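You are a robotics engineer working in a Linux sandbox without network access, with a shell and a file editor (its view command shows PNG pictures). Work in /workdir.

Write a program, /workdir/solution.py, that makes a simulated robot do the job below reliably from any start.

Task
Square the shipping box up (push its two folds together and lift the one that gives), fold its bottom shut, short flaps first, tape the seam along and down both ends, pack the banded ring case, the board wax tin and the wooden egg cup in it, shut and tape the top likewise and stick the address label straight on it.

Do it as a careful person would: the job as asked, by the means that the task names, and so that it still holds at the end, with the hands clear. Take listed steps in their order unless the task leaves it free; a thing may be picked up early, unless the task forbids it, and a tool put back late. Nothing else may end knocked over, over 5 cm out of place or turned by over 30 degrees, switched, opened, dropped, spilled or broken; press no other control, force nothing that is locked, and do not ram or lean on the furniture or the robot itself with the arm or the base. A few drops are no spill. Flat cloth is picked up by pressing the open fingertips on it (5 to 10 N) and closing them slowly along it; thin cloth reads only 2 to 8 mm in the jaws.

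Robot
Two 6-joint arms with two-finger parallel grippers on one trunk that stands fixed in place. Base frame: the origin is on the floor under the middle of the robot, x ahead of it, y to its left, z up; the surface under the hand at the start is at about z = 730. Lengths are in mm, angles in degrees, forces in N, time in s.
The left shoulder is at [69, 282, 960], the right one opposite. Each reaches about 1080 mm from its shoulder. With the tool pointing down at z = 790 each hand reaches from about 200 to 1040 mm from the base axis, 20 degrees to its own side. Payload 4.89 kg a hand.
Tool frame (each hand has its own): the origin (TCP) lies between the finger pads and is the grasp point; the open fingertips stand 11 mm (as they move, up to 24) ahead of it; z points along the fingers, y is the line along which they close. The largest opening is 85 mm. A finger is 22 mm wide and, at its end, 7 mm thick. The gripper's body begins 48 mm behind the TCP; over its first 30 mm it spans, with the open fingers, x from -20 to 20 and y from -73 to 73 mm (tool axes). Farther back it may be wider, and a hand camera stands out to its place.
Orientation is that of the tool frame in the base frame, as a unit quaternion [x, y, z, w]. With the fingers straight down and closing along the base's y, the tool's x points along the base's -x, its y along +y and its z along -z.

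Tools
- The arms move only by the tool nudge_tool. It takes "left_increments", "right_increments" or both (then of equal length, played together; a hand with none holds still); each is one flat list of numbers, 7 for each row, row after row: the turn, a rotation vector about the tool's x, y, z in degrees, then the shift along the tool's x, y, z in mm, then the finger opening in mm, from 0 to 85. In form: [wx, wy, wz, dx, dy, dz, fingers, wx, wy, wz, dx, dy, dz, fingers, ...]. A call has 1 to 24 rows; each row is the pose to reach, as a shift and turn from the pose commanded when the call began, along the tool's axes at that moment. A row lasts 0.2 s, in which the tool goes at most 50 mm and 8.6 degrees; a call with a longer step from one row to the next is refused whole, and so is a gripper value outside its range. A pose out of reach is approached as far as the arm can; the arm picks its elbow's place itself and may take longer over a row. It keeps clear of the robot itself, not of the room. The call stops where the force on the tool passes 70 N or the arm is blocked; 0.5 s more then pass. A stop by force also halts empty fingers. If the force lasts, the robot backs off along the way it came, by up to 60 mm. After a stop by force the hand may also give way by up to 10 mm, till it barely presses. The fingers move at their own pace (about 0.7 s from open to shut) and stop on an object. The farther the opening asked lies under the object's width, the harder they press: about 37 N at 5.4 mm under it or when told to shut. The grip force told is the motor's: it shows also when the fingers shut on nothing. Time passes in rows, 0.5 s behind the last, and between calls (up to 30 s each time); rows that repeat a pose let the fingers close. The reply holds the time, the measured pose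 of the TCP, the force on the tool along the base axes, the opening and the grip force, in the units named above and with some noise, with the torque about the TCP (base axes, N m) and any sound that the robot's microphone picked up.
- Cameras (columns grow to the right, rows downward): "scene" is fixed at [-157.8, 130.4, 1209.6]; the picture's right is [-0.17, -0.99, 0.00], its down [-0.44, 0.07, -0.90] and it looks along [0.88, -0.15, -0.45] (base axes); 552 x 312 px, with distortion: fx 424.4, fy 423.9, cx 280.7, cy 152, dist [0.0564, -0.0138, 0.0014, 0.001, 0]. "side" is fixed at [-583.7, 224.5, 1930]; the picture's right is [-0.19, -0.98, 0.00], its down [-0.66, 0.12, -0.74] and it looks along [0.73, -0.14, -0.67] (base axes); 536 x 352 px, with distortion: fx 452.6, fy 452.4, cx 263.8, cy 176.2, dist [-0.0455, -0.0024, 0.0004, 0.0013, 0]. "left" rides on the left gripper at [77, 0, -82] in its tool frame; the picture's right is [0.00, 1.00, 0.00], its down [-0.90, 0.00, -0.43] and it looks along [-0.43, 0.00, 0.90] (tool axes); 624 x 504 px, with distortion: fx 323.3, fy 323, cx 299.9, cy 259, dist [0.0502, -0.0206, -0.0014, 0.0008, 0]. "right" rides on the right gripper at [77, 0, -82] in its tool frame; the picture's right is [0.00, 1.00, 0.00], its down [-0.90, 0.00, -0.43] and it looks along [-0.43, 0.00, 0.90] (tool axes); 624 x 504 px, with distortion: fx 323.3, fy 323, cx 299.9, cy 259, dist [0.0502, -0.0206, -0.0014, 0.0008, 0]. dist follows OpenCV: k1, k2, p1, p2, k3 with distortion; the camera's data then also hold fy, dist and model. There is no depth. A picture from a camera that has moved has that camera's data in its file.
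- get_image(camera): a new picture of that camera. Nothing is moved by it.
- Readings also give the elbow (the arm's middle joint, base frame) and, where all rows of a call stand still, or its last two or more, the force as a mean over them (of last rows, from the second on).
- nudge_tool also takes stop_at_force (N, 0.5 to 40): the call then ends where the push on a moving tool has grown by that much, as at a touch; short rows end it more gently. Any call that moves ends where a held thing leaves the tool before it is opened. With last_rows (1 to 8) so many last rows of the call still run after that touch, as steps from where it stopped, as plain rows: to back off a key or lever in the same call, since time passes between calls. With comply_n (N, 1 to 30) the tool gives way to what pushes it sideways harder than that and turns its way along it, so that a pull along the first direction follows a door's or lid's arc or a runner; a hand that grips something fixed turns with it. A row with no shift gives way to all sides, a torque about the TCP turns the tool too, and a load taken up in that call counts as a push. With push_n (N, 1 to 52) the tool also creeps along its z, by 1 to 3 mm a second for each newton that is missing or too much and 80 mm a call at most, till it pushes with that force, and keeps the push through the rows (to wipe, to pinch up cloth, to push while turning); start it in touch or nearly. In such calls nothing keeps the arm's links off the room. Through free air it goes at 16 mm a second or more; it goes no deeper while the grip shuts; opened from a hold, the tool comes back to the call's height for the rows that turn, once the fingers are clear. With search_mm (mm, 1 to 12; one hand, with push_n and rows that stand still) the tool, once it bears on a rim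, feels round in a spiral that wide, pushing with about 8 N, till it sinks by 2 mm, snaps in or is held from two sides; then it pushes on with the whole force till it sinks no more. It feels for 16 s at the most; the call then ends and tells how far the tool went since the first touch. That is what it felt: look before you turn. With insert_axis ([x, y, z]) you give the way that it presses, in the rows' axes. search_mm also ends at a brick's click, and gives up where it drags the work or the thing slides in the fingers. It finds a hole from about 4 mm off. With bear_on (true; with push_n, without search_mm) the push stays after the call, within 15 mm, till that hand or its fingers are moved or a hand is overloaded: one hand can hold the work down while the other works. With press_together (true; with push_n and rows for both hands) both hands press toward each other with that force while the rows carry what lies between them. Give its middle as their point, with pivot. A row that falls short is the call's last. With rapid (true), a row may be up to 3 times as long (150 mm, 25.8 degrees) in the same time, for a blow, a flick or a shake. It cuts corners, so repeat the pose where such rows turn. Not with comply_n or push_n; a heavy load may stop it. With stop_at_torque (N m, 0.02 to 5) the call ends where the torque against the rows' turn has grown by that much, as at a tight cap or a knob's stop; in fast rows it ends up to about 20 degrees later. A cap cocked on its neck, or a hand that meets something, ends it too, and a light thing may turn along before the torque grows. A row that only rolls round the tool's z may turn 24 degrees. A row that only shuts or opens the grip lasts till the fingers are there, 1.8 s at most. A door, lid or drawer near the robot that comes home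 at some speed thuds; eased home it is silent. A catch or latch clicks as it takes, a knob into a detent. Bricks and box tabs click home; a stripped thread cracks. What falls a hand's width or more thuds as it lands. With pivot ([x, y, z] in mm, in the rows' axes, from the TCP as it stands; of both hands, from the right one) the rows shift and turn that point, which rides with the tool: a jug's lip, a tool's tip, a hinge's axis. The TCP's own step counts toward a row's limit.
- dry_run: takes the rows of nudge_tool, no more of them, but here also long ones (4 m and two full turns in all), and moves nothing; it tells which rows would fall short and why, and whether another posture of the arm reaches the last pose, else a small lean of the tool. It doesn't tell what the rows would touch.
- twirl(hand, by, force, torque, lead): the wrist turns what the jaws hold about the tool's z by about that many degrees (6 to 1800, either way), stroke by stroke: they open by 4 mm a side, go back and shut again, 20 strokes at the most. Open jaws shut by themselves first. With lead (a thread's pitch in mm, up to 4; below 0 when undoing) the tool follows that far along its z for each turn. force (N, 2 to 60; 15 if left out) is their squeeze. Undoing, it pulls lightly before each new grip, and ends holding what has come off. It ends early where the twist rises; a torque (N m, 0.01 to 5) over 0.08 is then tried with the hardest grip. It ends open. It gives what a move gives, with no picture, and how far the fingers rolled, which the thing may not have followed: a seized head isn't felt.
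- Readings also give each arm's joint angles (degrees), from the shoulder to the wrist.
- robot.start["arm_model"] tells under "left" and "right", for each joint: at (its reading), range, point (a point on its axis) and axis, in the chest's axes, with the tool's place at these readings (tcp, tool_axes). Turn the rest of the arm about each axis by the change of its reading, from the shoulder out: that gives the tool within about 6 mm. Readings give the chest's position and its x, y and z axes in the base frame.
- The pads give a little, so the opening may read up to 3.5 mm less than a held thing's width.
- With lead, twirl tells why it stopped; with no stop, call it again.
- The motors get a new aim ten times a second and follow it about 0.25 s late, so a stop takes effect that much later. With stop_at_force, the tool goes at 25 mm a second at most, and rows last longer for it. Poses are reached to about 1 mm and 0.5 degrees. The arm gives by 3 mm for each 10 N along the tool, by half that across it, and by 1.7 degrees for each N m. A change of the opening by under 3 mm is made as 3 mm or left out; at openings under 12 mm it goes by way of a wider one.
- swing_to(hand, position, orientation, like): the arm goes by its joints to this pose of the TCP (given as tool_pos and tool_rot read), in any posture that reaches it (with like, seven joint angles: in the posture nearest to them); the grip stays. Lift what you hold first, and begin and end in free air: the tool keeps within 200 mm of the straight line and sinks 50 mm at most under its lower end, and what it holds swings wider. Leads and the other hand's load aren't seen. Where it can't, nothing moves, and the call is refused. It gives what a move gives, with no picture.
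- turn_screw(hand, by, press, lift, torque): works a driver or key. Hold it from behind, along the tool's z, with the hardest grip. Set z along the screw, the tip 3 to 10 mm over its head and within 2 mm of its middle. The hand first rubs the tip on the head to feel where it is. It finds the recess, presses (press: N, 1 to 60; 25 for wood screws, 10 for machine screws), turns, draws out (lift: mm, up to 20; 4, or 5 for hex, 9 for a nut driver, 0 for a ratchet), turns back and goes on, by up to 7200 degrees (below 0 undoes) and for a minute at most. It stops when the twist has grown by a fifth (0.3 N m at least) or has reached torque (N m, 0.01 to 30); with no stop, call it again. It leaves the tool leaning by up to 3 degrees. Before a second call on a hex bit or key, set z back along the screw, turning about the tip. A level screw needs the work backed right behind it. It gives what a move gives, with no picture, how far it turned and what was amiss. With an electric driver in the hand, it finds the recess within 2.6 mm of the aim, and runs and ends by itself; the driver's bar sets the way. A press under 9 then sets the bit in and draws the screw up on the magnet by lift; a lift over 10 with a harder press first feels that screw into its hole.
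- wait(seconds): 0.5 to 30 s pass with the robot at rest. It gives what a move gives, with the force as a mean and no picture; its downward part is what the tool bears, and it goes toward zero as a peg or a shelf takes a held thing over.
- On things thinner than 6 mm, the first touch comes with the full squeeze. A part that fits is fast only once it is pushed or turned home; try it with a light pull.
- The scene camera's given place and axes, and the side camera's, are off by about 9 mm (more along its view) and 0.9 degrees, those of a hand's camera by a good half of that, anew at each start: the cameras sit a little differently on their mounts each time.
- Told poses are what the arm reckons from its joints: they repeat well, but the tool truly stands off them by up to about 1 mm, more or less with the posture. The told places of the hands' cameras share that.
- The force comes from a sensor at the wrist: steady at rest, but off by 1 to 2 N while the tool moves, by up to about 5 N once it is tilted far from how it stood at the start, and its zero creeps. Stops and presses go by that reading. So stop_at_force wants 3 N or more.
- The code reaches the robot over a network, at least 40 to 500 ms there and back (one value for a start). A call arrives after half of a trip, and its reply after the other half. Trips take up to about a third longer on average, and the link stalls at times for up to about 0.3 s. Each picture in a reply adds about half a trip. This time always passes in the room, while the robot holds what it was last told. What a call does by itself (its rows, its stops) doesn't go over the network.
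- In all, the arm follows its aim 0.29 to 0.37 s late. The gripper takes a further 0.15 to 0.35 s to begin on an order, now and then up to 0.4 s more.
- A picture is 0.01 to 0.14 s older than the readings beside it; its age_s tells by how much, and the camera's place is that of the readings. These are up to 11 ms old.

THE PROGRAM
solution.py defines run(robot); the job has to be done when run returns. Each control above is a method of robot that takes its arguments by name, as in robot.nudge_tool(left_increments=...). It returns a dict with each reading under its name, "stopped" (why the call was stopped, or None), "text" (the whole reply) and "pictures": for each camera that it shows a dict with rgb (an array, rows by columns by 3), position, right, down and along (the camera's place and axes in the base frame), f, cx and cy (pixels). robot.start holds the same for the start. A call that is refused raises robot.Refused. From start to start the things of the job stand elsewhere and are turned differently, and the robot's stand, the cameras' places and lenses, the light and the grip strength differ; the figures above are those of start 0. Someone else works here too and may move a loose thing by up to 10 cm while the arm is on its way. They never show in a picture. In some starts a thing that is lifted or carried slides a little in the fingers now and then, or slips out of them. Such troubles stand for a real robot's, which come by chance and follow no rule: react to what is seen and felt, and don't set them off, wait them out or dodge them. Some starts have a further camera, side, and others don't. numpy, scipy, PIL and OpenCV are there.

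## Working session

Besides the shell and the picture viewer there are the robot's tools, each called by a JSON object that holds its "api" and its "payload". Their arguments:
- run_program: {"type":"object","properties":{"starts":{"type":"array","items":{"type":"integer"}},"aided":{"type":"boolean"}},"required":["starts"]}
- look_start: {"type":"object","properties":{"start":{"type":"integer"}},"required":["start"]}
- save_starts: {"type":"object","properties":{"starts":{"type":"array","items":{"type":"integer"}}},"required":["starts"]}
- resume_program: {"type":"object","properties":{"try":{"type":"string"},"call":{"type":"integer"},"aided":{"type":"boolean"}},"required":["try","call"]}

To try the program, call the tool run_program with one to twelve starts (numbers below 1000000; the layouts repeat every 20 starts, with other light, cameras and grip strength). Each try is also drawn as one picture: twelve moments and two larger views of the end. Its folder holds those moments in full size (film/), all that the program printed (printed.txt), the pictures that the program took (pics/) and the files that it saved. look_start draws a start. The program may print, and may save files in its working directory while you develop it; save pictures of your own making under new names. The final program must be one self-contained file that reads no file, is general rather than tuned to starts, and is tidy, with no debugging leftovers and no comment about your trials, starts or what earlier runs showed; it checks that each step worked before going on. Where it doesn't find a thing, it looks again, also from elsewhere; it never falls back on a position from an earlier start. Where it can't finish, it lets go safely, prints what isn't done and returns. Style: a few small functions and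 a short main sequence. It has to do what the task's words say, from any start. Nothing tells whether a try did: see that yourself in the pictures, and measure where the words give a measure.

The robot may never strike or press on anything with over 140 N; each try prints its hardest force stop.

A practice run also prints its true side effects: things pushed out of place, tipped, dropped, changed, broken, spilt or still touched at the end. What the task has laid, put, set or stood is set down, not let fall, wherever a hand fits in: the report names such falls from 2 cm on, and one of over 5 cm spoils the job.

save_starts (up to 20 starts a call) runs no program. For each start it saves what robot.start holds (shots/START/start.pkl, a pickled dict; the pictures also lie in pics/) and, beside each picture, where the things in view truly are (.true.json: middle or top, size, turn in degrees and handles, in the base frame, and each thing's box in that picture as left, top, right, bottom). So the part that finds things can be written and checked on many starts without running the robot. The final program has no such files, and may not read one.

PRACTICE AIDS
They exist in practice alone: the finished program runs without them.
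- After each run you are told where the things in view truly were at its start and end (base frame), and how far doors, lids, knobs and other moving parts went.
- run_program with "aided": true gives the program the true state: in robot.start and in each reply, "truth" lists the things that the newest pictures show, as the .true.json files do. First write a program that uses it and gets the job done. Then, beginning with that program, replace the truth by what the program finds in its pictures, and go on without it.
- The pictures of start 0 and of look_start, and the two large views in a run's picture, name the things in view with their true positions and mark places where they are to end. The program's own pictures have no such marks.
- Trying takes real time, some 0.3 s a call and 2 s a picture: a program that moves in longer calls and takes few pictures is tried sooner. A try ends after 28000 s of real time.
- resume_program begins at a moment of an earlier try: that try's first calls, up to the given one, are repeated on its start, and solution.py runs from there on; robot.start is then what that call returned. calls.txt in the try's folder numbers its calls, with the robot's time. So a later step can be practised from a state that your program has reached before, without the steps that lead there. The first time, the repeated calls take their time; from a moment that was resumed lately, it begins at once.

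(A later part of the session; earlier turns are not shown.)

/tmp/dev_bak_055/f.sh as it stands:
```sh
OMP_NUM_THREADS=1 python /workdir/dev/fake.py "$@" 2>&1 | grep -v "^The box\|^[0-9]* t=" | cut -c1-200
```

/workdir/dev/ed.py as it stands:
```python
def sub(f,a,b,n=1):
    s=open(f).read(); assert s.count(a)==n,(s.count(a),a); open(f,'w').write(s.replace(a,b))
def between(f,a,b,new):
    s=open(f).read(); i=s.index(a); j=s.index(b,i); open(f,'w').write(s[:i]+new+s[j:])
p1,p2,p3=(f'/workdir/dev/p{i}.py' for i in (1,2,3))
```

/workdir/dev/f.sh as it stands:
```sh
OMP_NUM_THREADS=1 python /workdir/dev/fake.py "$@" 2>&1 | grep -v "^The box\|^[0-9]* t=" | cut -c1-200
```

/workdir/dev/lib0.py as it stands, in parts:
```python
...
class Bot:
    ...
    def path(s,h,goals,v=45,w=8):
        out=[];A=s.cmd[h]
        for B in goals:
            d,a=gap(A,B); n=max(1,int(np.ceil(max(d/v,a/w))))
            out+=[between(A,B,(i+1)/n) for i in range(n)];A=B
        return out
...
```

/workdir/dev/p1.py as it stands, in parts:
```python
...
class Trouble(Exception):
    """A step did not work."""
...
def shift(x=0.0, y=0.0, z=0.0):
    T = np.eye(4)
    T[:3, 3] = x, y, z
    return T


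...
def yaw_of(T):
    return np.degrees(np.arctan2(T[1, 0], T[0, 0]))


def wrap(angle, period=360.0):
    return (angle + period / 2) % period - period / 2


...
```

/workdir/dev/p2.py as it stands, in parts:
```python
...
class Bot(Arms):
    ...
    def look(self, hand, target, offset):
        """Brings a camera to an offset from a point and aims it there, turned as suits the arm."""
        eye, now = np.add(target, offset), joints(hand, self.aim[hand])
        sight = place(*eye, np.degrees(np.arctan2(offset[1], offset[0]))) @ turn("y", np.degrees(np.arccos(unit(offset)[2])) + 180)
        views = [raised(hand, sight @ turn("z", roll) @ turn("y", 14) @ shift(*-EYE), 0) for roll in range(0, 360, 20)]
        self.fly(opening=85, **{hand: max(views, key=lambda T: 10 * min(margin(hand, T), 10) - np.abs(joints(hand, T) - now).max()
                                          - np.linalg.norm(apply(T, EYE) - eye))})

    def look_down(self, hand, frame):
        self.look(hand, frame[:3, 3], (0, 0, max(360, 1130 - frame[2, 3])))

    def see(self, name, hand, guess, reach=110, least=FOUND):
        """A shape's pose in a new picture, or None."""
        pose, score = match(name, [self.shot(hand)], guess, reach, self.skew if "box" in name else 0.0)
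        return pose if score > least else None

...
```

```bash
cd /workdir; python - <<'E'
import sys; sys.path.insert(0,'/workdir/dev')
from ed import *
between(p3,'    bot.look_down("right", top @ shift(z=-60))','''

# ---------------------------------------------------------------- the job''','''    for offset in ((0, 0, 300), (-150, -100, 260)):
        bot.look("right", top[:3, 3], offset)
        label = bot.see("label", "right", top @ shift(z=-76), 30)
        if label is not None and abs(wrap(yaw_of(label) - yaw_of(top))) < 6:
            return
    raise Trouble("the label was not seen to lie straight")
''')
E
python dev/build.py; sh dev/f.sh 10 15
```

```text
mapstar/square_up/overfold                        tabl        n=2 worst -8 @15  [10, 15]
tip_over/carry/take_box                           trunkl      n=1 worst 19 @15  [15]
```

{"api": "run_program", "payload": {"starts": [113,115,110,104,101,102,116,111,118,100], "aided": true}}

```text
start 113: the program ran to its end; ended at 1048 s after 492 calls; force stops 0; side effects: none; picture: runs/062_start113/film.png
truly, at the start (base frame, mm): shipping box middle [605.0, -118.0, 732.0], turned -59.0 degrees; banded ring case middle [786.0, -78.0, 748.0], turned 35.0 degrees; shipping box inside top [571.0, -138.0, 798.0], turned -59.0 degrees; board wax tin middle [391.0, 15.0, 744.0], turned -123.0 degrees; wooden egg cup middle [508.0, 105.0, 750.0], turned -148.0 degrees; address label middle [597.0, 233.0, 805.0], turned -43.0 degrees; wrapping paper roll middle [690.0, 364.0, 855.0], turned -45.0 degrees; label feeder middle [599.0, 235.0, 767.0], turned -43.0 degrees; shipping box right bottom flap middle [622.0, -293.0, 734.0], turned to -0.0 degrees (shut 90.0, open 0.0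); shipping box back bottom flap middle [604.0, -269.0, 740.0], turned to 0.0 degrees (shut 90.0, open 0.0); shipping box right wall middle [687.0, -255.0, 734.0], turned to 2.0 degrees (shut 90.0, open 0.0); shipping box back wall middle [672.0, -229.0, 740.0], turned to 178.0 degrees (shut 90.0, open 0.0); packing leaflet middle [896.0, 120.0, 863.0], turned -42.0 degrees; shipping box right top flap middle [751.0, -217.0, 734.0], turned to -0.0 degrees (shut 90.0, open 0.0); shipping box back top flap middle [739.0, -189.0, 740.0], turned to 0.0 degrees (shut 90.0, open 0.0); shipping box front bottom flap middle [538.0, -158.0, 732.0], turned to 0.0 degrees (shut 90.0, open 0.0)
truly, at the end (base frame, mm): shipping box middle [574.0, -60.0, 777.0], turned -34.0 degrees; banded ring case middle [573.0, -146.0, 756.0], turned 94.0 degrees; shipping box inside top [537.0, -115.0, 738.0], turned -34.0 degrees; board wax tin middle [521.0, -68.0, 751.0], turned -115.0 degrees; wooden egg cup middle [504.0, -134.0, 756.0], turned -120.0 degrees; address label middle [555.0, -87.0, 825.0], turned -124.0 degrees; wrapping paper roll middle [690.0, 364.0, 855.0], turned -45.0 degrees; shipping box back top flap middle [523.0, -146.0, 823.0], turned to 90.2 degrees (shut 90.0, open 0.0); shipping box back wall middle [504.0, -173.0, 777.0], turned to 92.8 degrees (shut 90.0, open 0.0); label feeder middle [599.0, 235.0, 767.0], turned -43.0 degrees; shipping box right top flap middle [591.0, -154.0, 819.0], turned to 90.0 degrees (shut 90.0, open 0.0); shipping box right wall middle [619.0, -171.0, 777.0], turned to 87.2 degrees (shut 90.0, open 0.0); shipping box left top flap middle [487.0, -79.0, 819.0], turned to 90.0 degrees (shut 90.0, open 0.0); shipping box front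 top flap middle [556.0, -87.0, 823.0], turned to 90.4 degrees (shut 90.0, open 0.0); shipping box back bottom flap middle [523.0, -146.0, 732.0], turned to 90.0 degrees (shut 90.0, open 0.0)
truly, parts that move: shipping box right bottom flap turns from 90 (shut) to 0 (open) degrees: -0 at the start, -0 to 114.4 on the way, 89.7 at the end; shipping box back bottom flap turns from 90 (shut) to 0 (open) degrees: 0 at the start, -0.3 to 90.4 on the way, 90 at the end; shipping box right wall turns from 90 (shut) to 0 (open) degrees: 2 at the start, 2 to 135 on the way, 87.2 at the end; shipping box back wall turns from 90 (shut) to 0 (open) degrees: 178 at the start, 45 to 178 on the way, 92.8 at the end; shipping box right top flap turns from 90 (shut) to 0 (open) degrees: -0 at the start, -0 to 117.1 on the way, 90 at the end; shipping box back top flap turns from 90 (shut) to 0 (open) degrees: 0 at the start, -0.6 to 91.2 on the way, 90.2 at the end; shipping box front bottom flap turns from 90 (shut) to 0 (open) degrees: 0 at the start, -0.1 to 91.2 on the way, 90 at the end; shipping box left top flap turns from 90 (shut) to 0 (open) degrees: 0 at the start, 0 to 116.2 on the way, 90 at the end
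The box is packed, taped and labelled.
calls 492, 1048 s

start 115: the program ran to its end; ended at 1249 s after 539 calls; force stops 0; side effects: none; picture: runs/062_start115/film.png
truly, at the start (base frame, mm): shipping box middle [510.0, -138.0, 732.0], turned -18.0 degrees; banded ring case middle [736.0, -334.0, 748.0], turned 78.0 degrees; shipping box inside top [498.0, -176.0, 798.0], turned -18.0 degrees; board wax tin middle [365.0, -44.0, 744.0], turned 17.0 degrees; wooden egg cup middle [706.0, -6.0, 750.0], turned -80.0 degrees; address label middle [568.0, 136.0, 805.0], turned -46.0 degrees; label feeder middle [570.0, 138.0, 767.0], turned -46.0 degrees; wrapping paper roll middle [689.0, 293.0, 855.0], turned -45.0 degrees; shipping box back bottom flap middle [610.0, -253.0, 740.0], turned to 0.0 degrees (shut 90.0, open 0.0); shipping box right bottom flap middle [640.0, -258.0, 734.0], turned to -0.0 degrees (shut 90.0, open 0.0); shipping box left top flap middle [504.0, -57.0, 738.0], turned to 0.0 degrees (shut 90.0, open 0.0); shipping box front top flap middle [534.0, -63.0, 732.0], turned to 0.0 degrees (shut 90.0, open 0.0); shipping box front bottom flap middle [486.0, -213.0, 732.0], turned to 0.0 degrees (shut 90.0, open 0.0); shipping box back top flap middle [658.0, -102.0, 740.0], turned to 0.0 degrees (shut 90.0, open 0.0); shipping box left wall middle [481.0, -129.0, 738.0], turned to 2.0 degrees (shut 90.0, open 0.0); shipping box back wall middle [634.0, -178.0, 740.0], turned to 178.0 degrees (shut 90.0, open 0.0)
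truly, at the end (base frame, mm): shipping box middle [571.0, -129.0, 777.0], turned -32.0 degrees; banded ring case middle [569.0, -219.0, 756.0], turned -83.0 degrees; shipping box inside top [535.0, -185.0, 738.0], turned -32.0 degrees; board wax tin middle [515.0, -140.0, 751.0], turned -17.0 degrees; wooden egg cup middle [500.0, -204.0, 756.0], turned 68.0 degrees; address label middle [553.0, -160.0, 825.0], turned -123.0 degrees; shipping box back top flap middle [522.0, -217.0, 823.0], turned to 90.2 degrees (shut 90.0, open 0.0); shipping box back wall middle [505.0, -245.0, 777.0], turned to 92.8 degrees (shut 90.0, open 0.0); shipping box right top flap middle [591.0, -222.0, 819.0], turned to 90.0 degrees (shut 90.0, open 0.0); wrapping paper roll middle [689.0, 293.0, 855.0], turned -45.0 degrees; shipping box left top flap middle [485.0, -151.0, 819.0], turned to 90.0 degrees (shut 90.0, open 0.0); shipping box front top flap middle [553.0, -157.0, 823.0], turned to 90.4 degrees (shut 90.0, open 0.0); shipping box right wall middle [620.0, -239.0, 777.0], turned to 87.2 degrees (shut 90.0, open 0.0); shipping box back bottom flap middle [522.0, -217.0, 732.0], turned to 90.0 degrees (shut 90.0, open 0.0); shipping box left wall middle [456.0, -135.0, 777.0], turned to 87.2 degrees (shut 90.0, open 0.0); shipping box left bottom flap middle [485.0, -151.0, 735.0], turned to 89.7 degrees (shut 90.0, open 0.0)
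truly, parts that move: shipping box back bottom flap turns from 90 (shut) to 0 (open) degrees: 0 at the start, -0.2 to 90.4 on the way, 90 at the end; shipping box right bottom flap turns from 90 (shut) to 0 (open) degrees: -0 at the start, -0.1 to 113.5 on the way, 89.7 at the end; shipping box left top flap turns from 90 (shut) to 0 (open) degrees: 0 at the start, 0 to 116.2 on the way, 90 at the end; shipping box front top flap turns from 90 (shut) to 0 (open) degrees: 0 at the start, 0 to 90.4 on the way, 90.4 at the end; shipping box front bottom flap turns from 90 (shut) to 0 (open) degrees: 0 at the start, 0 to 91.2 on the way, 90 at the end; shipping box back top flap turns from 90 (shut) to 0 (open) degrees: 0 at the start, -0.5 to 91.2 on the way, 90.2 at the end; shipping box left wall turns from 90 (shut) to 0 (open) degrees: 2 at the start, 2 to 135 on the way, 87.2 at the end; shipping box back wall turns from 90 (shut) to 0 (open) degrees: 178 at the start, 45 to 178 on the way, 92.8 at the end
The box is packed, taped and labelled.
calls 539, 1249 s

start 110: the program ran to its end; ended at 1142 s after 505 calls; force stops 0; side effects: none; picture: runs/062_start110/film.png
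truly, at the start (base frame, mm): shipping box middle [809.0, -72.0, 732.0], turned -66.0 degrees; banded ring case middle [897.0, -331.0, 748.0], turned 162.0 degrees; shipping box inside top [773.0, -88.0, 798.0], turned -66.0 degrees; board wax tin middle [706.0, 67.0, 744.0], turned -43.0 degrees; wooden egg cup middle [554.0, 60.0, 750.0], turned 150.0 degrees; address label middle [707.0, 228.0, 805.0], turned -45.0 degrees; label feeder middle [710.0, 230.0, 767.0], turned -45.0 degrees; wrapping paper roll middle [866.0, 399.0, 855.0], turned -45.0 degrees; shipping box left bottom flap middle [728.0, -75.0, 738.0], turned to 0.0 degrees (shut 90.0, open 0.0); shipping box front bottom flap middle [737.0, -104.0, 732.0], turned to 0.0 degrees (shut 90.0, open 0.0); shipping box back bottom flap middle [790.0, -222.0, 740.0], turned to 0.0 degrees (shut 90.0, open 0.0); shipping box right bottom flap middle [806.0, -248.0, 734.0], turned to -0.0 degrees (shut 90.0, open 0.0); packing leaflet middle [1054.0, 176.0, 863.0], turned -52.0 degrees; shipping box left wall middle [797.0, -44.0, 738.0], turned to 2.0 degrees (shut 90.0, open 0.0); shipping box left top flap middle [865.0, -14.0, 738.0], turned to 0.0 degrees (shut 90.0, open 0.0); shipping box back wall middle [862.0, -190.0, 740.0], turned to 178.0 degrees (shut 90.0, open 0.0)
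truly, at the end (base frame, mm): shipping box middle [710.0, 10.0, 777.0], turned -33.0 degrees; banded ring case middle [707.0, -72.0, 756.0], turned 98.0 degrees; shipping box inside top [674.0, -45.0, 738.0], turned -33.0 degrees; board wax tin middle [656.0, 0.0, 751.0], turned 9.0 degrees; wooden egg cup middle [639.0, -61.0, 757.0], turned -137.0 degrees; address label middle [690.0, -18.0, 825.0], turned -123.0 degrees
truly, parts that move: shipping box left bottom flap turns from 90 (shut) to 0 (open) degrees: 0 at the start, -0.3 to 119.7 on the way, 89.6 at the end; shipping box front bottom flap turns from 90 (shut) to 0 (open) degrees: 0 at the start, 0 to 91.2 on the way, 90 at the end; shipping box back bottom flap turns from 90 (shut) to 0 (open) degrees: 0 at the start, -0.6 to 90.4 on the way, 90 at the end; shipping box right bottom flap turns from 90 (shut) to 0 (open) degrees: -0 at the start, -0 to 112.6 on the way, 89.6 at the end; shipping box left wall turns from 90 (shut) to 0 (open) degrees: 2 at the start, 2 to 135 on the way, 87.1 at the end; shipping box left top flap turns from 90 (shut) to 0 (open) degrees: 0 at the start, 0 to 116.5 on the way, 90 at the end; shipping box back wall turns from 90 (shut) to 0 (open) degrees: 178 at the start, 45 to 178 on the way, 92.9 at the end; shipping box front top flap turns from 90 (shut) to 0 (open) degrees: 0 at the start, 0 to 90.4 on the way, 90.4 at the end
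The box is packed, taped and labelled.
calls 505, 1142 s

start 104: the program ran to its end; ended at 1115 s after 459 calls; force stops 0; side effects: none; picture: runs/062_start104/film.png
truly, at the start (base frame, mm): shipping box middle [593.0, -102.0, 732.0], turned -68.0 degrees; banded ring case middle [788.0, -450.0, 748.0], turned 166.0 degrees; shipping box inside top [556.0, -117.0, 798.0], turned -68.0 degrees; board wax tin middle [734.0, 54.0, 744.0], turned -180.0 degrees; wooden egg cup middle [401.0, -3.0, 750.0], turned -129.0 degrees; address label middle [605.0, 126.0, 805.0], turned -58.0 degrees; label feeder middle [608.0, 128.0, 767.0], turned -58.0 degrees; shipping box left top flap middle [652.0, -46.0, 738.0], turned to 0.0 degrees (shut 90.0, open 0.0); wrapping paper roll middle [760.0, 293.0, 855.0], turned -45.0 degrees; shipping box left wall middle [582.0, -74.0, 738.0], turned to 2.0 degrees (shut 90.0, open 0.0); shipping box back bottom flap middle [568.0, -252.0, 740.0], turned to 0.0 degrees (shut 90.0, open 0.0); shipping box right bottom flap middle [583.0, -278.0, 734.0], turned to -0.0 degrees (shut 90.0, open 0.0); shipping box front top flap middle [666.0, -73.0, 732.0], turned to 0.0 degrees (shut 90.0, open 0.0); shipping box left bottom flap middle [512.0, -102.0, 738.0], turned to 0.0 degrees (shut 90.0, open 0.0); shipping box back wall middle [642.0, -223.0, 740.0], turned to 178.0 degrees (shut 90.0, open 0.0); shipping box right wall middle [653.0, -251.0, 734.0], turned to 2.0 degrees (shut 90.0, open 0.0)
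truly, at the end (base frame, mm): shipping box middle [646.0, -133.0, 777.0], turned -33.0 degrees; banded ring case middle [641.0, -219.0, 756.0], turned -84.0 degrees; shipping box inside top [609.0, -188.0, 738.0], turned -33.0 degrees; board wax tin middle [595.0, -140.0, 751.0], turned -157.0 degrees; wooden egg cup middle [577.0, -205.0, 756.0], turned -41.0 degrees; address label middle [628.0, -163.0, 825.0], turned -123.0 degrees; shipping box back top flap middle [596.0, -220.0, 823.0], turned to 90.2 degrees (shut 90.0, open 0.0); shipping box back wall middle [577.0, -247.0, 777.0], turned to 92.5 degrees (shut 90.0, open 0.0); shipping box left top flap middle [559.0, -154.0, 819.0], turned to 90.0 degrees (shut 90.0, open 0.0); shipping box right top flap middle [664.0, -226.0, 819.0], turned to 90.0 degrees (shut 90.0, open 0.0); shipping box front top flap middle [628.0, -160.0, 823.0], turned to 90.4 degrees (shut 90.0, open 0.0); wrapping paper roll middle [760.0, 293.0, 855.0], turned -45.0 degrees; shipping box left wall middle [531.0, -137.0, 777.0], turned to 87.5 degrees (shut 90.0, open 0.0); shipping box back bottom flap middle [596.0, -220.0, 732.0], turned to 90.0 degrees (shut 90.0, open 0.0); shipping box right wall middle [693.0, -243.0, 777.0], turned to 87.5 degrees (shut 90.0, open 0.0); shipping box left bottom flap middle [559.0, -154.0, 735.0], turned to 89.6 degrees (shut 90.0, open 0.0)
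truly, parts that move: shipping box left top flap turns from 90 (shut) to 0 (open) degrees: 0 at the start, 0 to 116 on the way, 90 at the end; shipping box left wall turns from 90 (shut) to 0 (open) degrees: 2 at the start, 2 to 135 on the way, 87.5 at the end; shipping box back bottom flap turns from 90 (shut) to 0 (open) degrees: 0 at the start, 0 to 90.4 on the way, 90 at the end; shipping box right bottom flap turns from 90 (shut) to 0 (open) degrees: -0 at the start, -0 to 115.9 on the way, 89.6 at the end; shipping box front top flap turns from 90 (shut) to 0 (open) degrees: 0 at the start, -0.9 to 90.4 on the way, 90.4 at the end; shipping box left bottom flap turns from 90 (shut) to 0 (open) degrees: 0 at the start, -0.1 to 117.3 on the way, 89.6 at the end; shipping box back wall turns from 90 (shut) to 0 (open) degrees: 178 at the start, 45 to 178 on the way, 92.5 at the end; shipping box right wall turns from 90 (shut) to 0 (open) degrees: 2 at the start, 2 to 135 on the way, 87.5 at the end
The box is packed, taped and labelled.
calls 459, 1115 s

start 101: the program ran to its end; ended at 1097 s after 475 calls; force stops 0; side effects: none; picture: runs/062_start101/film.png
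truly, at the start (base frame, mm): shipping box middle [676.0, -64.0, 732.0], turned -62.0 degrees; banded ring case middle [822.0, -325.0, 748.0], turned -31.0 degrees; shipping box inside top [641.0, -83.0, 798.0], turned -62.0 degrees; board wax tin middle [531.0, 116.0, 744.0], turned -154.0 degrees; wooden egg cup middle [397.0, 134.0, 750.0], turned -46.0 degrees; address label middle [587.0, 259.0, 805.0], turned -33.0 degrees; label feeder middle [588.0, 262.0, 767.0], turned -33.0 degrees; wrapping paper roll middle [760.0, 435.0, 855.0], turned -45.0 degrees; shipping box left top flap middle [728.0, -2.0, 738.0], turned to 0.0 degrees (shut 90.0, open 0.0); shipping box left wall middle [661.0, -38.0, 738.0], turned to 2.0 degrees (shut 90.0, open 0.0); shipping box front top flap middle [745.0, -27.0, 732.0], turned to 0.0 degrees (shut 90.0, open 0.0); shipping box left bottom flap middle [595.0, -73.0, 738.0], turned to 0.0 degrees (shut 90.0, open 0.0); shipping box right bottom flap middle [685.0, -241.0, 734.0], turned to -0.0 degrees (shut 90.0, open 0.0); shipping box back bottom flap middle [667.0, -216.0, 740.0], turned to 0.0 degrees (shut 90.0, open 0.0); shipping box front bottom flap middle [606.0, -102.0, 732.0], turned to 0.0 degrees (shut 90.0, open 0.0); packing leaflet middle [978.0, 207.0, 863.0], turned -46.0 degrees
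truly, at the end (base frame, mm): banded ring case middle [641.0, -77.0, 756.0], turned 96.0 degrees; shipping box inside top [607.0, -48.0, 738.0], turned -33.0 degrees; board wax tin middle [591.0, 0.0, 751.0], turned 52.0 degrees; address label middle [623.0, -22.0, 825.0], turned -123.0 degrees; label feeder middle [588.0, 262.0, 767.0], turned -33.0 degrees; wrapping paper roll middle [760.0, 435.0, 855.0], turned -45.0 degrees
truly, parts that move: shipping box left top flap turns from 90 (shut) to 0 (open) degrees: 0 at the start, 0 to 116 on the way, 90 at the end; shipping box left wall turns from 90 (shut) to 0 (open) degrees: 2 at the start, 2 to 135 on the way, 87.2 at the end; shipping box front top flap turns from 90 (shut) to 0 (open) degrees: 0 at the start, 0 to 90.4 on the way, 90.3 at the end; shipping box left bottom flap turns from 90 (shut) to 0 (open) degrees: 0 at the start, -0.1 to 120.1 on the way, 89.6 at the end; shipping box right bottom flap turns from 90 (shut) to 0 (open) degrees: -0 at the start, -0 to 113 on the way, 89.6 at the end; shipping box back bottom flap turns from 90 (shut) to 0 (open) degrees: 0 at the start, -0.6 to 90.4 on the way, 90 at the end; shipping box front bottom flap turns from 90 (shut) to 0 (open) degrees: 0 at the start, 0 to 91.2 on the way, 90 at the end; shipping box right wall turns from 90 (shut) to 0 (open) degrees: 2 at the start, 2 to 135 on the way, 87.2 at the end
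The box is packed, taped and labelled.
calls 475, 1097 s

start 102: the program ran to its end; ended at 1204 s after 496 calls; force stops 0; side effects: none; picture: runs/062_start102/film.png
truly, at the start (base frame, mm): shipping box middle [680.0, -149.0, 732.0], turned -81.0 degrees; banded ring case middle [888.0, -304.0, 748.0], turned 36.0 degrees; shipping box inside top [641.0, -156.0, 798.0], turned -81.0 degrees; board wax tin middle [641.0, 27.0, 744.0], turned -130.0 degrees; wooden egg cup middle [471.0, -64.0, 750.0], turned -77.0 degrees; address label middle [670.0, 166.0, 805.0], turned -51.0 degrees; label feeder middle [672.0, 168.0, 767.0], turned -51.0 degrees; wrapping paper roll middle [760.0, 293.0, 855.0], turned -45.0 degrees; shipping box back bottom flap middle [624.0, -290.0, 740.0], turned to 0.0 degrees (shut 90.0, open 0.0); shipping box right bottom flap middle [633.0, -319.0, 734.0], turned to -0.0 degrees (shut 90.0, open 0.0); shipping box right wall middle [707.0, -307.0, 734.0], turned to 2.0 degrees (shut 90.0, open 0.0); shipping box back wall middle [702.0, -277.0, 740.0], turned to 178.0 degrees (shut 90.0, open 0.0); shipping box back top flap middle [779.0, -265.0, 740.0], turned to 0.0 degrees (shut 90.0, open 0.0); shipping box front bottom flap middle [603.0, -162.0, 732.0], turned to 0.0 degrees (shut 90.0, open 0.0); shipping box left bottom flap middle [602.0, -132.0, 738.0], turned to 0.0 degrees (shut 90.0, open 0.0); shipping box left wall middle [675.0, -120.0, 738.0], turned to 2.0 degrees (shut 90.0, open 0.0)
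truly, at the end (base frame, mm): shipping box middle [642.0, -134.0, 777.0], turned -32.0 degrees; banded ring case middle [638.0, -222.0, 756.0], turned 97.0 degrees; shipping box inside top [606.0, -191.0, 738.0], turned -32.0 degrees; board wax tin middle [589.0, -144.0, 751.0], turned 180.0 degrees; wooden egg cup middle [575.0, -209.0, 756.0], turned 100.0 degrees; address label middle [624.0, -164.0, 825.0], turned -122.0 degrees; shipping box back top flap middle [594.0, -222.0, 823.0], turned to 90.2 degrees (shut 90.0, open 0.0); shipping box back wall middle [576.0, -251.0, 777.0], turned to 92.8 degrees (shut 90.0, open 0.0); shipping box left top flap middle [556.0, -157.0, 819.0], turned to 90.0 degrees (shut 90.0, open 0.0); shipping box front top flap middle [624.0, -162.0, 823.0], turned to 90.4 degrees (shut 90.0, open 0.0); wrapping paper roll middle [760.0, 293.0, 855.0], turned -45.0 degrees; shipping box left wall middle [527.0, -141.0, 777.0], turned to 87.2 degrees (shut 90.0, open 0.0); shipping box back bottom flap middle [594.0, -222.0, 732.0], turned to 90.0 degrees (shut 90.0, open 0.0); shipping box right wall middle [691.0, -244.0, 777.0], turned to 87.2 degrees (shut 90.0, open 0.0); shipping box left bottom flap middle [556.0, -157.0, 735.0], turned to 89.6 degrees (shut 90.0, open 0.0)
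truly, parts that move: shipping box back bottom flap turns from 90 (shut) to 0 (open) degrees: 0 at the start, 0 to 90.4 on the way, 90 at the end; shipping box right bottom flap turns from 90 (shut) to 0 (open) degrees: -0 at the start, -0 to 114.6 on the way, 89.7 at the end; shipping box right wall turns from 90 (shut) to 0 (open) degrees: 2 at the start, 2 to 135 on the way, 87.2 at the end; shipping box back wall turns from 90 (shut) to 0 (open) degrees: 178 at the start, 45 to 178 on the way, 92.8 at the end; shipping box back top flap turns from 90 (shut) to 0 (open) degrees: 0 at the start, -0.3 to 91.2 on the way, 90.2 at the end; shipping box front bottom flap turns from 90 (shut) to 0 (open) degrees: 0 at the start, 0 to 91.7 on the way, 90 at the end; shipping box left bottom flap turns from 90 (shut) to 0 (open) degrees: 0 at the start, -0.1 to 117.6 on the way, 89.6 at the end; shipping box left wall turns from 90 (shut) to 0 (open) degrees: 2 at the start, 2 to 135 on the way, 87.2 at the end
The box is packed, taped and labelled.
calls 496, 1204 s

start 116: the program ran to its end; ended at 1036 s after 446 calls; force stops 0; side effects: none; picture: runs/062_start116/film.png
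truly, at the start (base frame, mm): shipping box middle [758.0, -128.0, 732.0], turned -10.0 degrees; banded ring case middle [905.0, -398.0, 748.0], turned 116.0 degrees; shipping box inside top [751.0, -167.0, 798.0], turned -10.0 degrees; board wax tin middle [663.0, 92.0, 744.0], turned 159.0 degrees; wooden egg cup middle [541.0, 84.0, 750.0], turned -130.0 degrees; address label middle [703.0, 229.0, 805.0], turned -38.0 degrees; shipping box left bottom flap middle [715.0, -197.0, 738.0], turned to 0.0 degrees (shut 90.0, open 0.0); shipping box front bottom flap middle [744.0, -206.0, 732.0], turned to 0.0 degrees (shut 90.0, open 0.0); label feeder middle [704.0, 231.0, 767.0], turned -38.0 degrees; shipping box left wall middle [728.0, -123.0, 738.0], turned to 2.0 degrees (shut 90.0, open 0.0); shipping box left top flap middle [741.0, -49.0, 738.0], turned to 0.0 degrees (shut 90.0, open 0.0); wrapping paper roll middle [831.0, 364.0, 855.0], turned -45.0 degrees; shipping box back bottom flap middle [872.0, -228.0, 740.0], turned to 0.0 degrees (shut 90.0, open 0.0); shipping box front top flap middle [771.0, -50.0, 732.0], turned to 0.0 degrees (shut 90.0, open 0.0)
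truly, at the end (base frame, mm): shipping box middle [707.0, -58.0, 777.0], turned -33.0 degrees; banded ring case middle [705.0, -146.0, 756.0], turned 97.0 degrees; shipping box inside top [671.0, -114.0, 738.0], turned -33.0 degrees; board wax tin middle [653.0, -68.0, 751.0], turned 124.0 degrees; wooden egg cup middle [638.0, -132.0, 756.0], turned -72.0 degrees; address label middle [688.0, -90.0, 825.0], turned -123.0 degrees; shipping box back top flap middle [658.0, -146.0, 823.0], turned to 90.2 degrees (shut 90.0, open 0.0); shipping box back wall middle [640.0, -174.0, 777.0], turned to 92.8 degrees (shut 90.0, open 0.0); label feeder middle [704.0, 231.0, 767.0], turned -38.0 degrees
truly, parts that move: shipping box left bottom flap turns from 90 (shut) to 0 (open) degrees: 0 at the start, -0.2 to 118.2 on the way, 89.6 at the end; shipping box front bottom flap turns from 90 (shut) to 0 (open) degrees: 0 at the start, -0.4 to 91.7 on the way, 90 at the end; shipping box left wall turns from 90 (shut) to 0 (open) degrees: 2 at the start, 2 to 135 on the way, 87.2 at the end; shipping box left top flap turns from 90 (shut) to 0 (open) degrees: 0 at the start, 0 to 116.2 on the way, 90 at the end; shipping box back bottom flap turns from 90 (shut) to 0 (open) degrees: 0 at the start, 0 to 90.4 on the way, 90 at the end; shipping box front top flap turns from 90 (shut) to 0 (open) degrees: 0 at the start, 0 to 90.4 on the way, 90.4 at the end; shipping box back top flap turns from 90 (shut) to 0 (open) degrees: 0 at the start, -0.2 to 91.2 on the way, 90.2 at the end; shipping box back wall turns from 90 (shut) to 0 (open) degrees: 178 at the start, 45 to 178 on the way, 92.8 at the end
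The box is packed, taped and labelled.
calls 446, 1036 s

start 111: the program ran to its end; ended at 1172 s after 498 calls; force stops 0; side effects: none; picture: runs/062_start111/film.png
truly, at the start (base frame, mm): shipping box middle [626.0, -142.0, 732.0], turned -46.0 degrees; banded ring case middle [816.0, -341.0, 748.0], turned 27.0 degrees; shipping box inside top [598.0, -169.0, 798.0], turned -46.0 degrees; board wax tin middle [459.0, -43.0, 744.0], turned 125.0 degrees; wooden egg cup middle [418.0, 32.0, 750.0], turned 80.0 degrees; address label middle [545.0, 87.0, 805.0], turned -51.0 degrees; label feeder middle [547.0, 89.0, 767.0], turned -51.0 degrees; wrapping paper roll middle [725.0, 329.0, 855.0], turned -45.0 degrees; shipping box back bottom flap middle [661.0, -289.0, 740.0], turned to 0.0 degrees (shut 90.0, open 0.0); shipping box right bottom flap middle [685.0, -308.0, 734.0], turned to -0.0 degrees (shut 90.0, open 0.0); shipping box back wall middle [717.0, -234.0, 740.0], turned to 178.0 degrees (shut 90.0, open 0.0); shipping box front bottom flap middle [570.0, -197.0, 732.0], turned to 0.0 degrees (shut 90.0, open 0.0); shipping box left bottom flap middle [551.0, -173.0, 738.0], turned to 0.0 degrees (shut 90.0, open 0.0); shipping box back top flap middle [773.0, -179.0, 740.0], turned to 0.0 degrees (shut 90.0, open 0.0); shipping box right top flap middle [792.0, -203.0, 734.0], turned to -0.0 degrees (shut 90.0, open 0.0); shipping box left top flap middle [658.0, -68.0, 738.0], turned to 0.0 degrees (shut 90.0, open 0.0)
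truly, at the end (base frame, mm): shipping box middle [610.0, -96.0, 777.0], turned -32.0 degrees; banded ring case middle [610.0, -183.0, 756.0], turned 96.0 degrees; shipping box inside top [574.0, -153.0, 738.0], turned -32.0 degrees; board wax tin middle [556.0, -107.0, 751.0], turned 118.0 degrees; wooden egg cup middle [544.0, -170.0, 756.0], turned 122.0 degrees; address label middle [592.0, -126.0, 825.0], turned -122.0 degrees; shipping box back top flap middle [561.0, -184.0, 823.0], turned to 90.2 degrees (shut 90.0, open 0.0); shipping box back wall middle [544.0, -212.0, 777.0], turned to 92.8 degrees (shut 90.0, open 0.0); wrapping paper roll middle [725.0, 329.0, 855.0], turned -45.0 degrees; shipping box right top flap middle [630.0, -189.0, 819.0], turned to 90.0 degrees (shut 90.0, open 0.0); shipping box left top flap middle [523.0, -119.0, 819.0], turned to 90.0 degrees (shut 90.0, open 0.0); shipping box front top flap middle [592.0, -124.0, 823.0], turned to 90.4 degrees (shut 90.0, open 0.0); shipping box right wall middle [659.0, -206.0, 777.0], turned to 87.2 degrees (shut 90.0, open 0.0); shipping box back bottom flap middle [561.0, -184.0, 732.0], turned to 90.0 degrees (shut 90.0, open 0.0); shipping box left wall middle [495.0, -103.0, 777.0], turned to 87.2 degrees (shut 90.0, open 0.0)
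truly, parts that move: shipping box back bottom flap turns from 90 (shut) to 0 (open) degrees: 0 at the start, -0.3 to 90.4 on the way, 90 at the end; shipping box right bottom flap turns from 90 (shut) to 0 (open) degrees: -0 at the start, -0 to 113.7 on the way, 89.7 at the end; shipping box back wall turns from 90 (shut) to 0 (open) degrees: 178 at the start, 50.9 to 178 on the way, 92.8 at the end; shipping box front bottom flap turns from 90 (shut) to 0 (open) degrees: 0 at the start, 0 to 91.2 on the way, 90 at the end; shipping box left bottom flap turns from 90 (shut) to 0 (open) degrees: 0 at the start, 0 to 118.5 on the way, 89.7 at the end; shipping box back top flap turns from 90 (shut) to 0 (open) degrees: 0 at the start, -2.1 to 91.2 on the way, 90.2 at the end; shipping box right top flap turns from 90 (shut) to 0 (open) degrees: -0 at the start, -0 to 116.8 on the way, 90 at the end; shipping box left top flap turns from 90 (shut) to 0 (open) degrees: 0 at the start, 0 to 115.2 on the way, 90 at the end
The box is packed, taped and labelled.
calls 498, 1172 s

start 118: the program ran to its end; ended at 1233 s after 539 calls; force stops 0; side effects: none; picture: runs/062_start118/film.png
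truly, at the start (base frame, mm): shipping box middle [662.0, -86.0, 732.0], turned 41.0 degrees; banded ring case middle [815.0, -169.0, 748.0], turned 37.0 degrees; shipping box inside top [688.0, -116.0, 798.0], turned 41.0 degrees; board wax tin middle [407.0, 19.0, 744.0], turned 37.0 degrees; wooden egg cup middle [497.0, 51.0, 750.0], turned -173.0 degrees; address label middle [587.0, 177.0, 805.0], turned -42.0 degrees; wrapping paper roll middle [725.0, 399.0, 855.0], turned -45.0 degrees; label feeder middle [589.0, 179.0, 767.0], turned -42.0 degrees; shipping box left bottom flap middle [689.0, -162.0, 738.0], turned to 0.0 degrees (shut 90.0, open 0.0); shipping box back top flap middle [707.0, 59.0, 740.0], turned to 0.0 degrees (shut 90.0, open 0.0); shipping box right top flap middle [733.0, 76.0, 734.0], turned to -0.0 degrees (shut 90.0, open 0.0); shipping box left wall middle [640.0, -106.0, 738.0], turned to 2.0 degrees (shut 90.0, open 0.0); shipping box front bottom flap middle [714.0, -145.0, 732.0], turned to 0.0 degrees (shut 90.0, open 0.0); packing leaflet middle [920.0, 156.0, 863.0], turned -40.0 degrees; shipping box left top flap middle [590.0, -50.0, 738.0], turned to 0.0 degrees (shut 90.0, open 0.0); shipping box back wall middle [760.0, 0.0, 740.0], turned to 178.0 degrees (shut 90.0, open 0.0)
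truly, at the end (base frame, mm): shipping box middle [608.0, -26.0, 777.0], turned -33.0 degrees; banded ring case middle [602.0, -113.0, 756.0], turned 96.0 degrees; shipping box inside top [571.0, -82.0, 738.0], turned -33.0 degrees; board wax tin middle [556.0, -34.0, 751.0], turned 41.0 degrees; wooden egg cup middle [542.0, -101.0, 756.0], turned -99.0 degrees; address label middle [588.0, 178.0, 802.0], turned -42.0 degrees; wrapping paper roll middle [725.0, 399.0, 855.0], turned -45.0 degrees; label feeder middle [589.0, 179.0, 767.0], turned -42.0 degrees; shipping box back top flap middle [558.0, -113.0, 823.0], turned to 90.3 degrees (shut 90.0, open 0.0); shipping box back wall middle [540.0, -141.0, 777.0], turned to 92.8 degrees (shut 90.0, open 0.0); shipping box right top flap middle [626.0, -120.0, 819.0], turned to 90.0 degrees (shut 90.0, open 0.0)
truly, parts that move: shipping box left bottom flap turns from 90 (shut) to 0 (open) degrees: 0 at the start, -0.1 to 117.9 on the way, 89.6 at the end; shipping box back top flap turns from 90 (shut) to 0 (open) degrees: 0 at the start, -0.8 to 91.2 on the way, 90.3 at the end; shipping box right top flap turns from 90 (shut) to 0 (open) degrees: -0 at the start, -0.1 to 116.8 on the way, 90 at the end; shipping box left wall turns from 90 (shut) to 0 (open) degrees: 2 at the start, 2 to 135 on the way, 87.2 at the end; shipping box front bottom flap turns from 90 (shut) to 0 (open) degrees: 0 at the start, 0 to 91.5 on the way, 90 at the end; shipping box left top flap turns from 90 (shut) to 0 (open) degrees: 0 at the start, 0 to 115.9 on the way, 90 at the end; shipping box back wall turns from 90 (shut) to 0 (open) degrees: 178 at the start, 45 to 178 on the way, 92.8 at the end; shipping box front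 top flap turns from 90 (shut) to 0 (open) degrees: 0 at the start, -0.6 to 90.4 on the way, 90.3 at the end
Stopped: the label did not come off the feeder. Not done: stick the label on.
calls 539, 1233 s

start 100: the program ran to its end; ended at 1177 s after 498 calls; force stops 0; side effects: none; picture: runs/062_start100/film.png
truly, at the start (base frame, mm): shipping box middle [556.0, -11.0, 732.0], turned -23.0 degrees; banded ring case middle [746.0, -315.0, 748.0], turned -132.0 degrees; shipping box inside top [541.0, -48.0, 798.0], turned -23.0 degrees; board wax tin middle [677.0, 150.0, 744.0], turned 23.0 degrees; wooden egg cup middle [360.0, 101.0, 750.0], turned -85.0 degrees; address label middle [636.0, 279.0, 805.0], turned -40.0 degrees; label feeder middle [638.0, 282.0, 767.0], turned -40.0 degrees; shipping box right bottom flap middle [675.0, -142.0, 734.0], turned to -0.0 degrees (shut 90.0, open 0.0); shipping box back bottom flap middle [646.0, -134.0, 740.0], turned to 0.0 degrees (shut 90.0, open 0.0); wrapping paper roll middle [725.0, 399.0, 855.0], turned -45.0 degrees; shipping box left top flap middle [557.0, 69.0, 738.0], turned to 0.0 degrees (shut 90.0, open 0.0); shipping box back wall middle [676.0, -61.0, 740.0], turned to 178.0 degrees (shut 90.0, open 0.0); shipping box front top flap middle [587.0, 62.0, 732.0], turned to 0.0 degrees (shut 90.0, open 0.0); shipping box left wall middle [529.0, 0.0, 738.0], turned to 2.0 degrees (shut 90.0, open 0.0); shipping box front bottom flap middle [526.0, -84.0, 732.0], turned to 0.0 degrees (shut 90.0, open 0.0); red tape gun middle [944.0, -210.0, 759.0], turned 55.0 degrees
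truly, at the end (base frame, mm): shipping box middle [609.0, -26.0, 777.0], turned -33.0 degrees; banded ring case middle [604.0, -117.0, 756.0], turned -85.0 degrees; shipping box inside top [572.0, -82.0, 738.0], turned -33.0 degrees; board wax tin middle [555.0, -36.0, 751.0], turned 31.0 degrees; wooden egg cup middle [538.0, -102.0, 756.0], turned -11.0 degrees; address label middle [592.0, -56.0, 825.0], turned -122.0 degrees; wrapping paper roll middle [725.0, 399.0, 855.0], turned -45.0 degrees; label feeder middle [638.0, 281.0, 767.0], turned -40.0 degrees; shipping box back top flap middle [559.0, -113.0, 823.0], turned to 90.2 degrees (shut 90.0, open 0.0); shipping box back wall middle [541.0, -141.0, 777.0], turned to 92.6 degrees (shut 90.0, open 0.0); shipping box right top flap middle [628.0, -119.0, 819.0], turned to 90.0 degrees (shut 90.0, open 0.0)
truly, parts that move: shipping box right bottom flap turns from 90 (shut) to 0 (open) degrees: -0 at the start, -0 to 115.3 on the way, 89.6 at the end; shipping box back bottom flap turns from 90 (shut) to 0 (open) degrees: 0 at the start, 0 to 90.4 on the way, 90 at the end; shipping box left top flap turns from 90 (shut) to 0 (open) degrees: 0 at the start, 0 to 114.9 on the way, 90 at the end; shipping box back wall turns from 90 (shut) to 0 (open) degrees: 178 at the start, 45 to 178 on the way, 92.6 at the end; shipping box front top flap turns from 90 (shut) to 0 (open) degrees: 0 at the start, 0 to 90.4 on the way, 90.4 at the end; shipping box left wall turns from 90 (shut) to 0 (open) degrees: 2 at the start, 2 to 135 on the way, 87.4 at the end; shipping box front bottom flap turns from 90 (shut) to 0 (open) degrees: 0 at the start, 0 to 92 on the way, 90 at the end; shipping box back top flap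 turns from 90 (shut) to 0 (open) degrees: 0 at the start, -0.4 to 91.2 on the way, 90.2 at the end
The box is packed, taped and labelled.
calls 498, 1177 s
```

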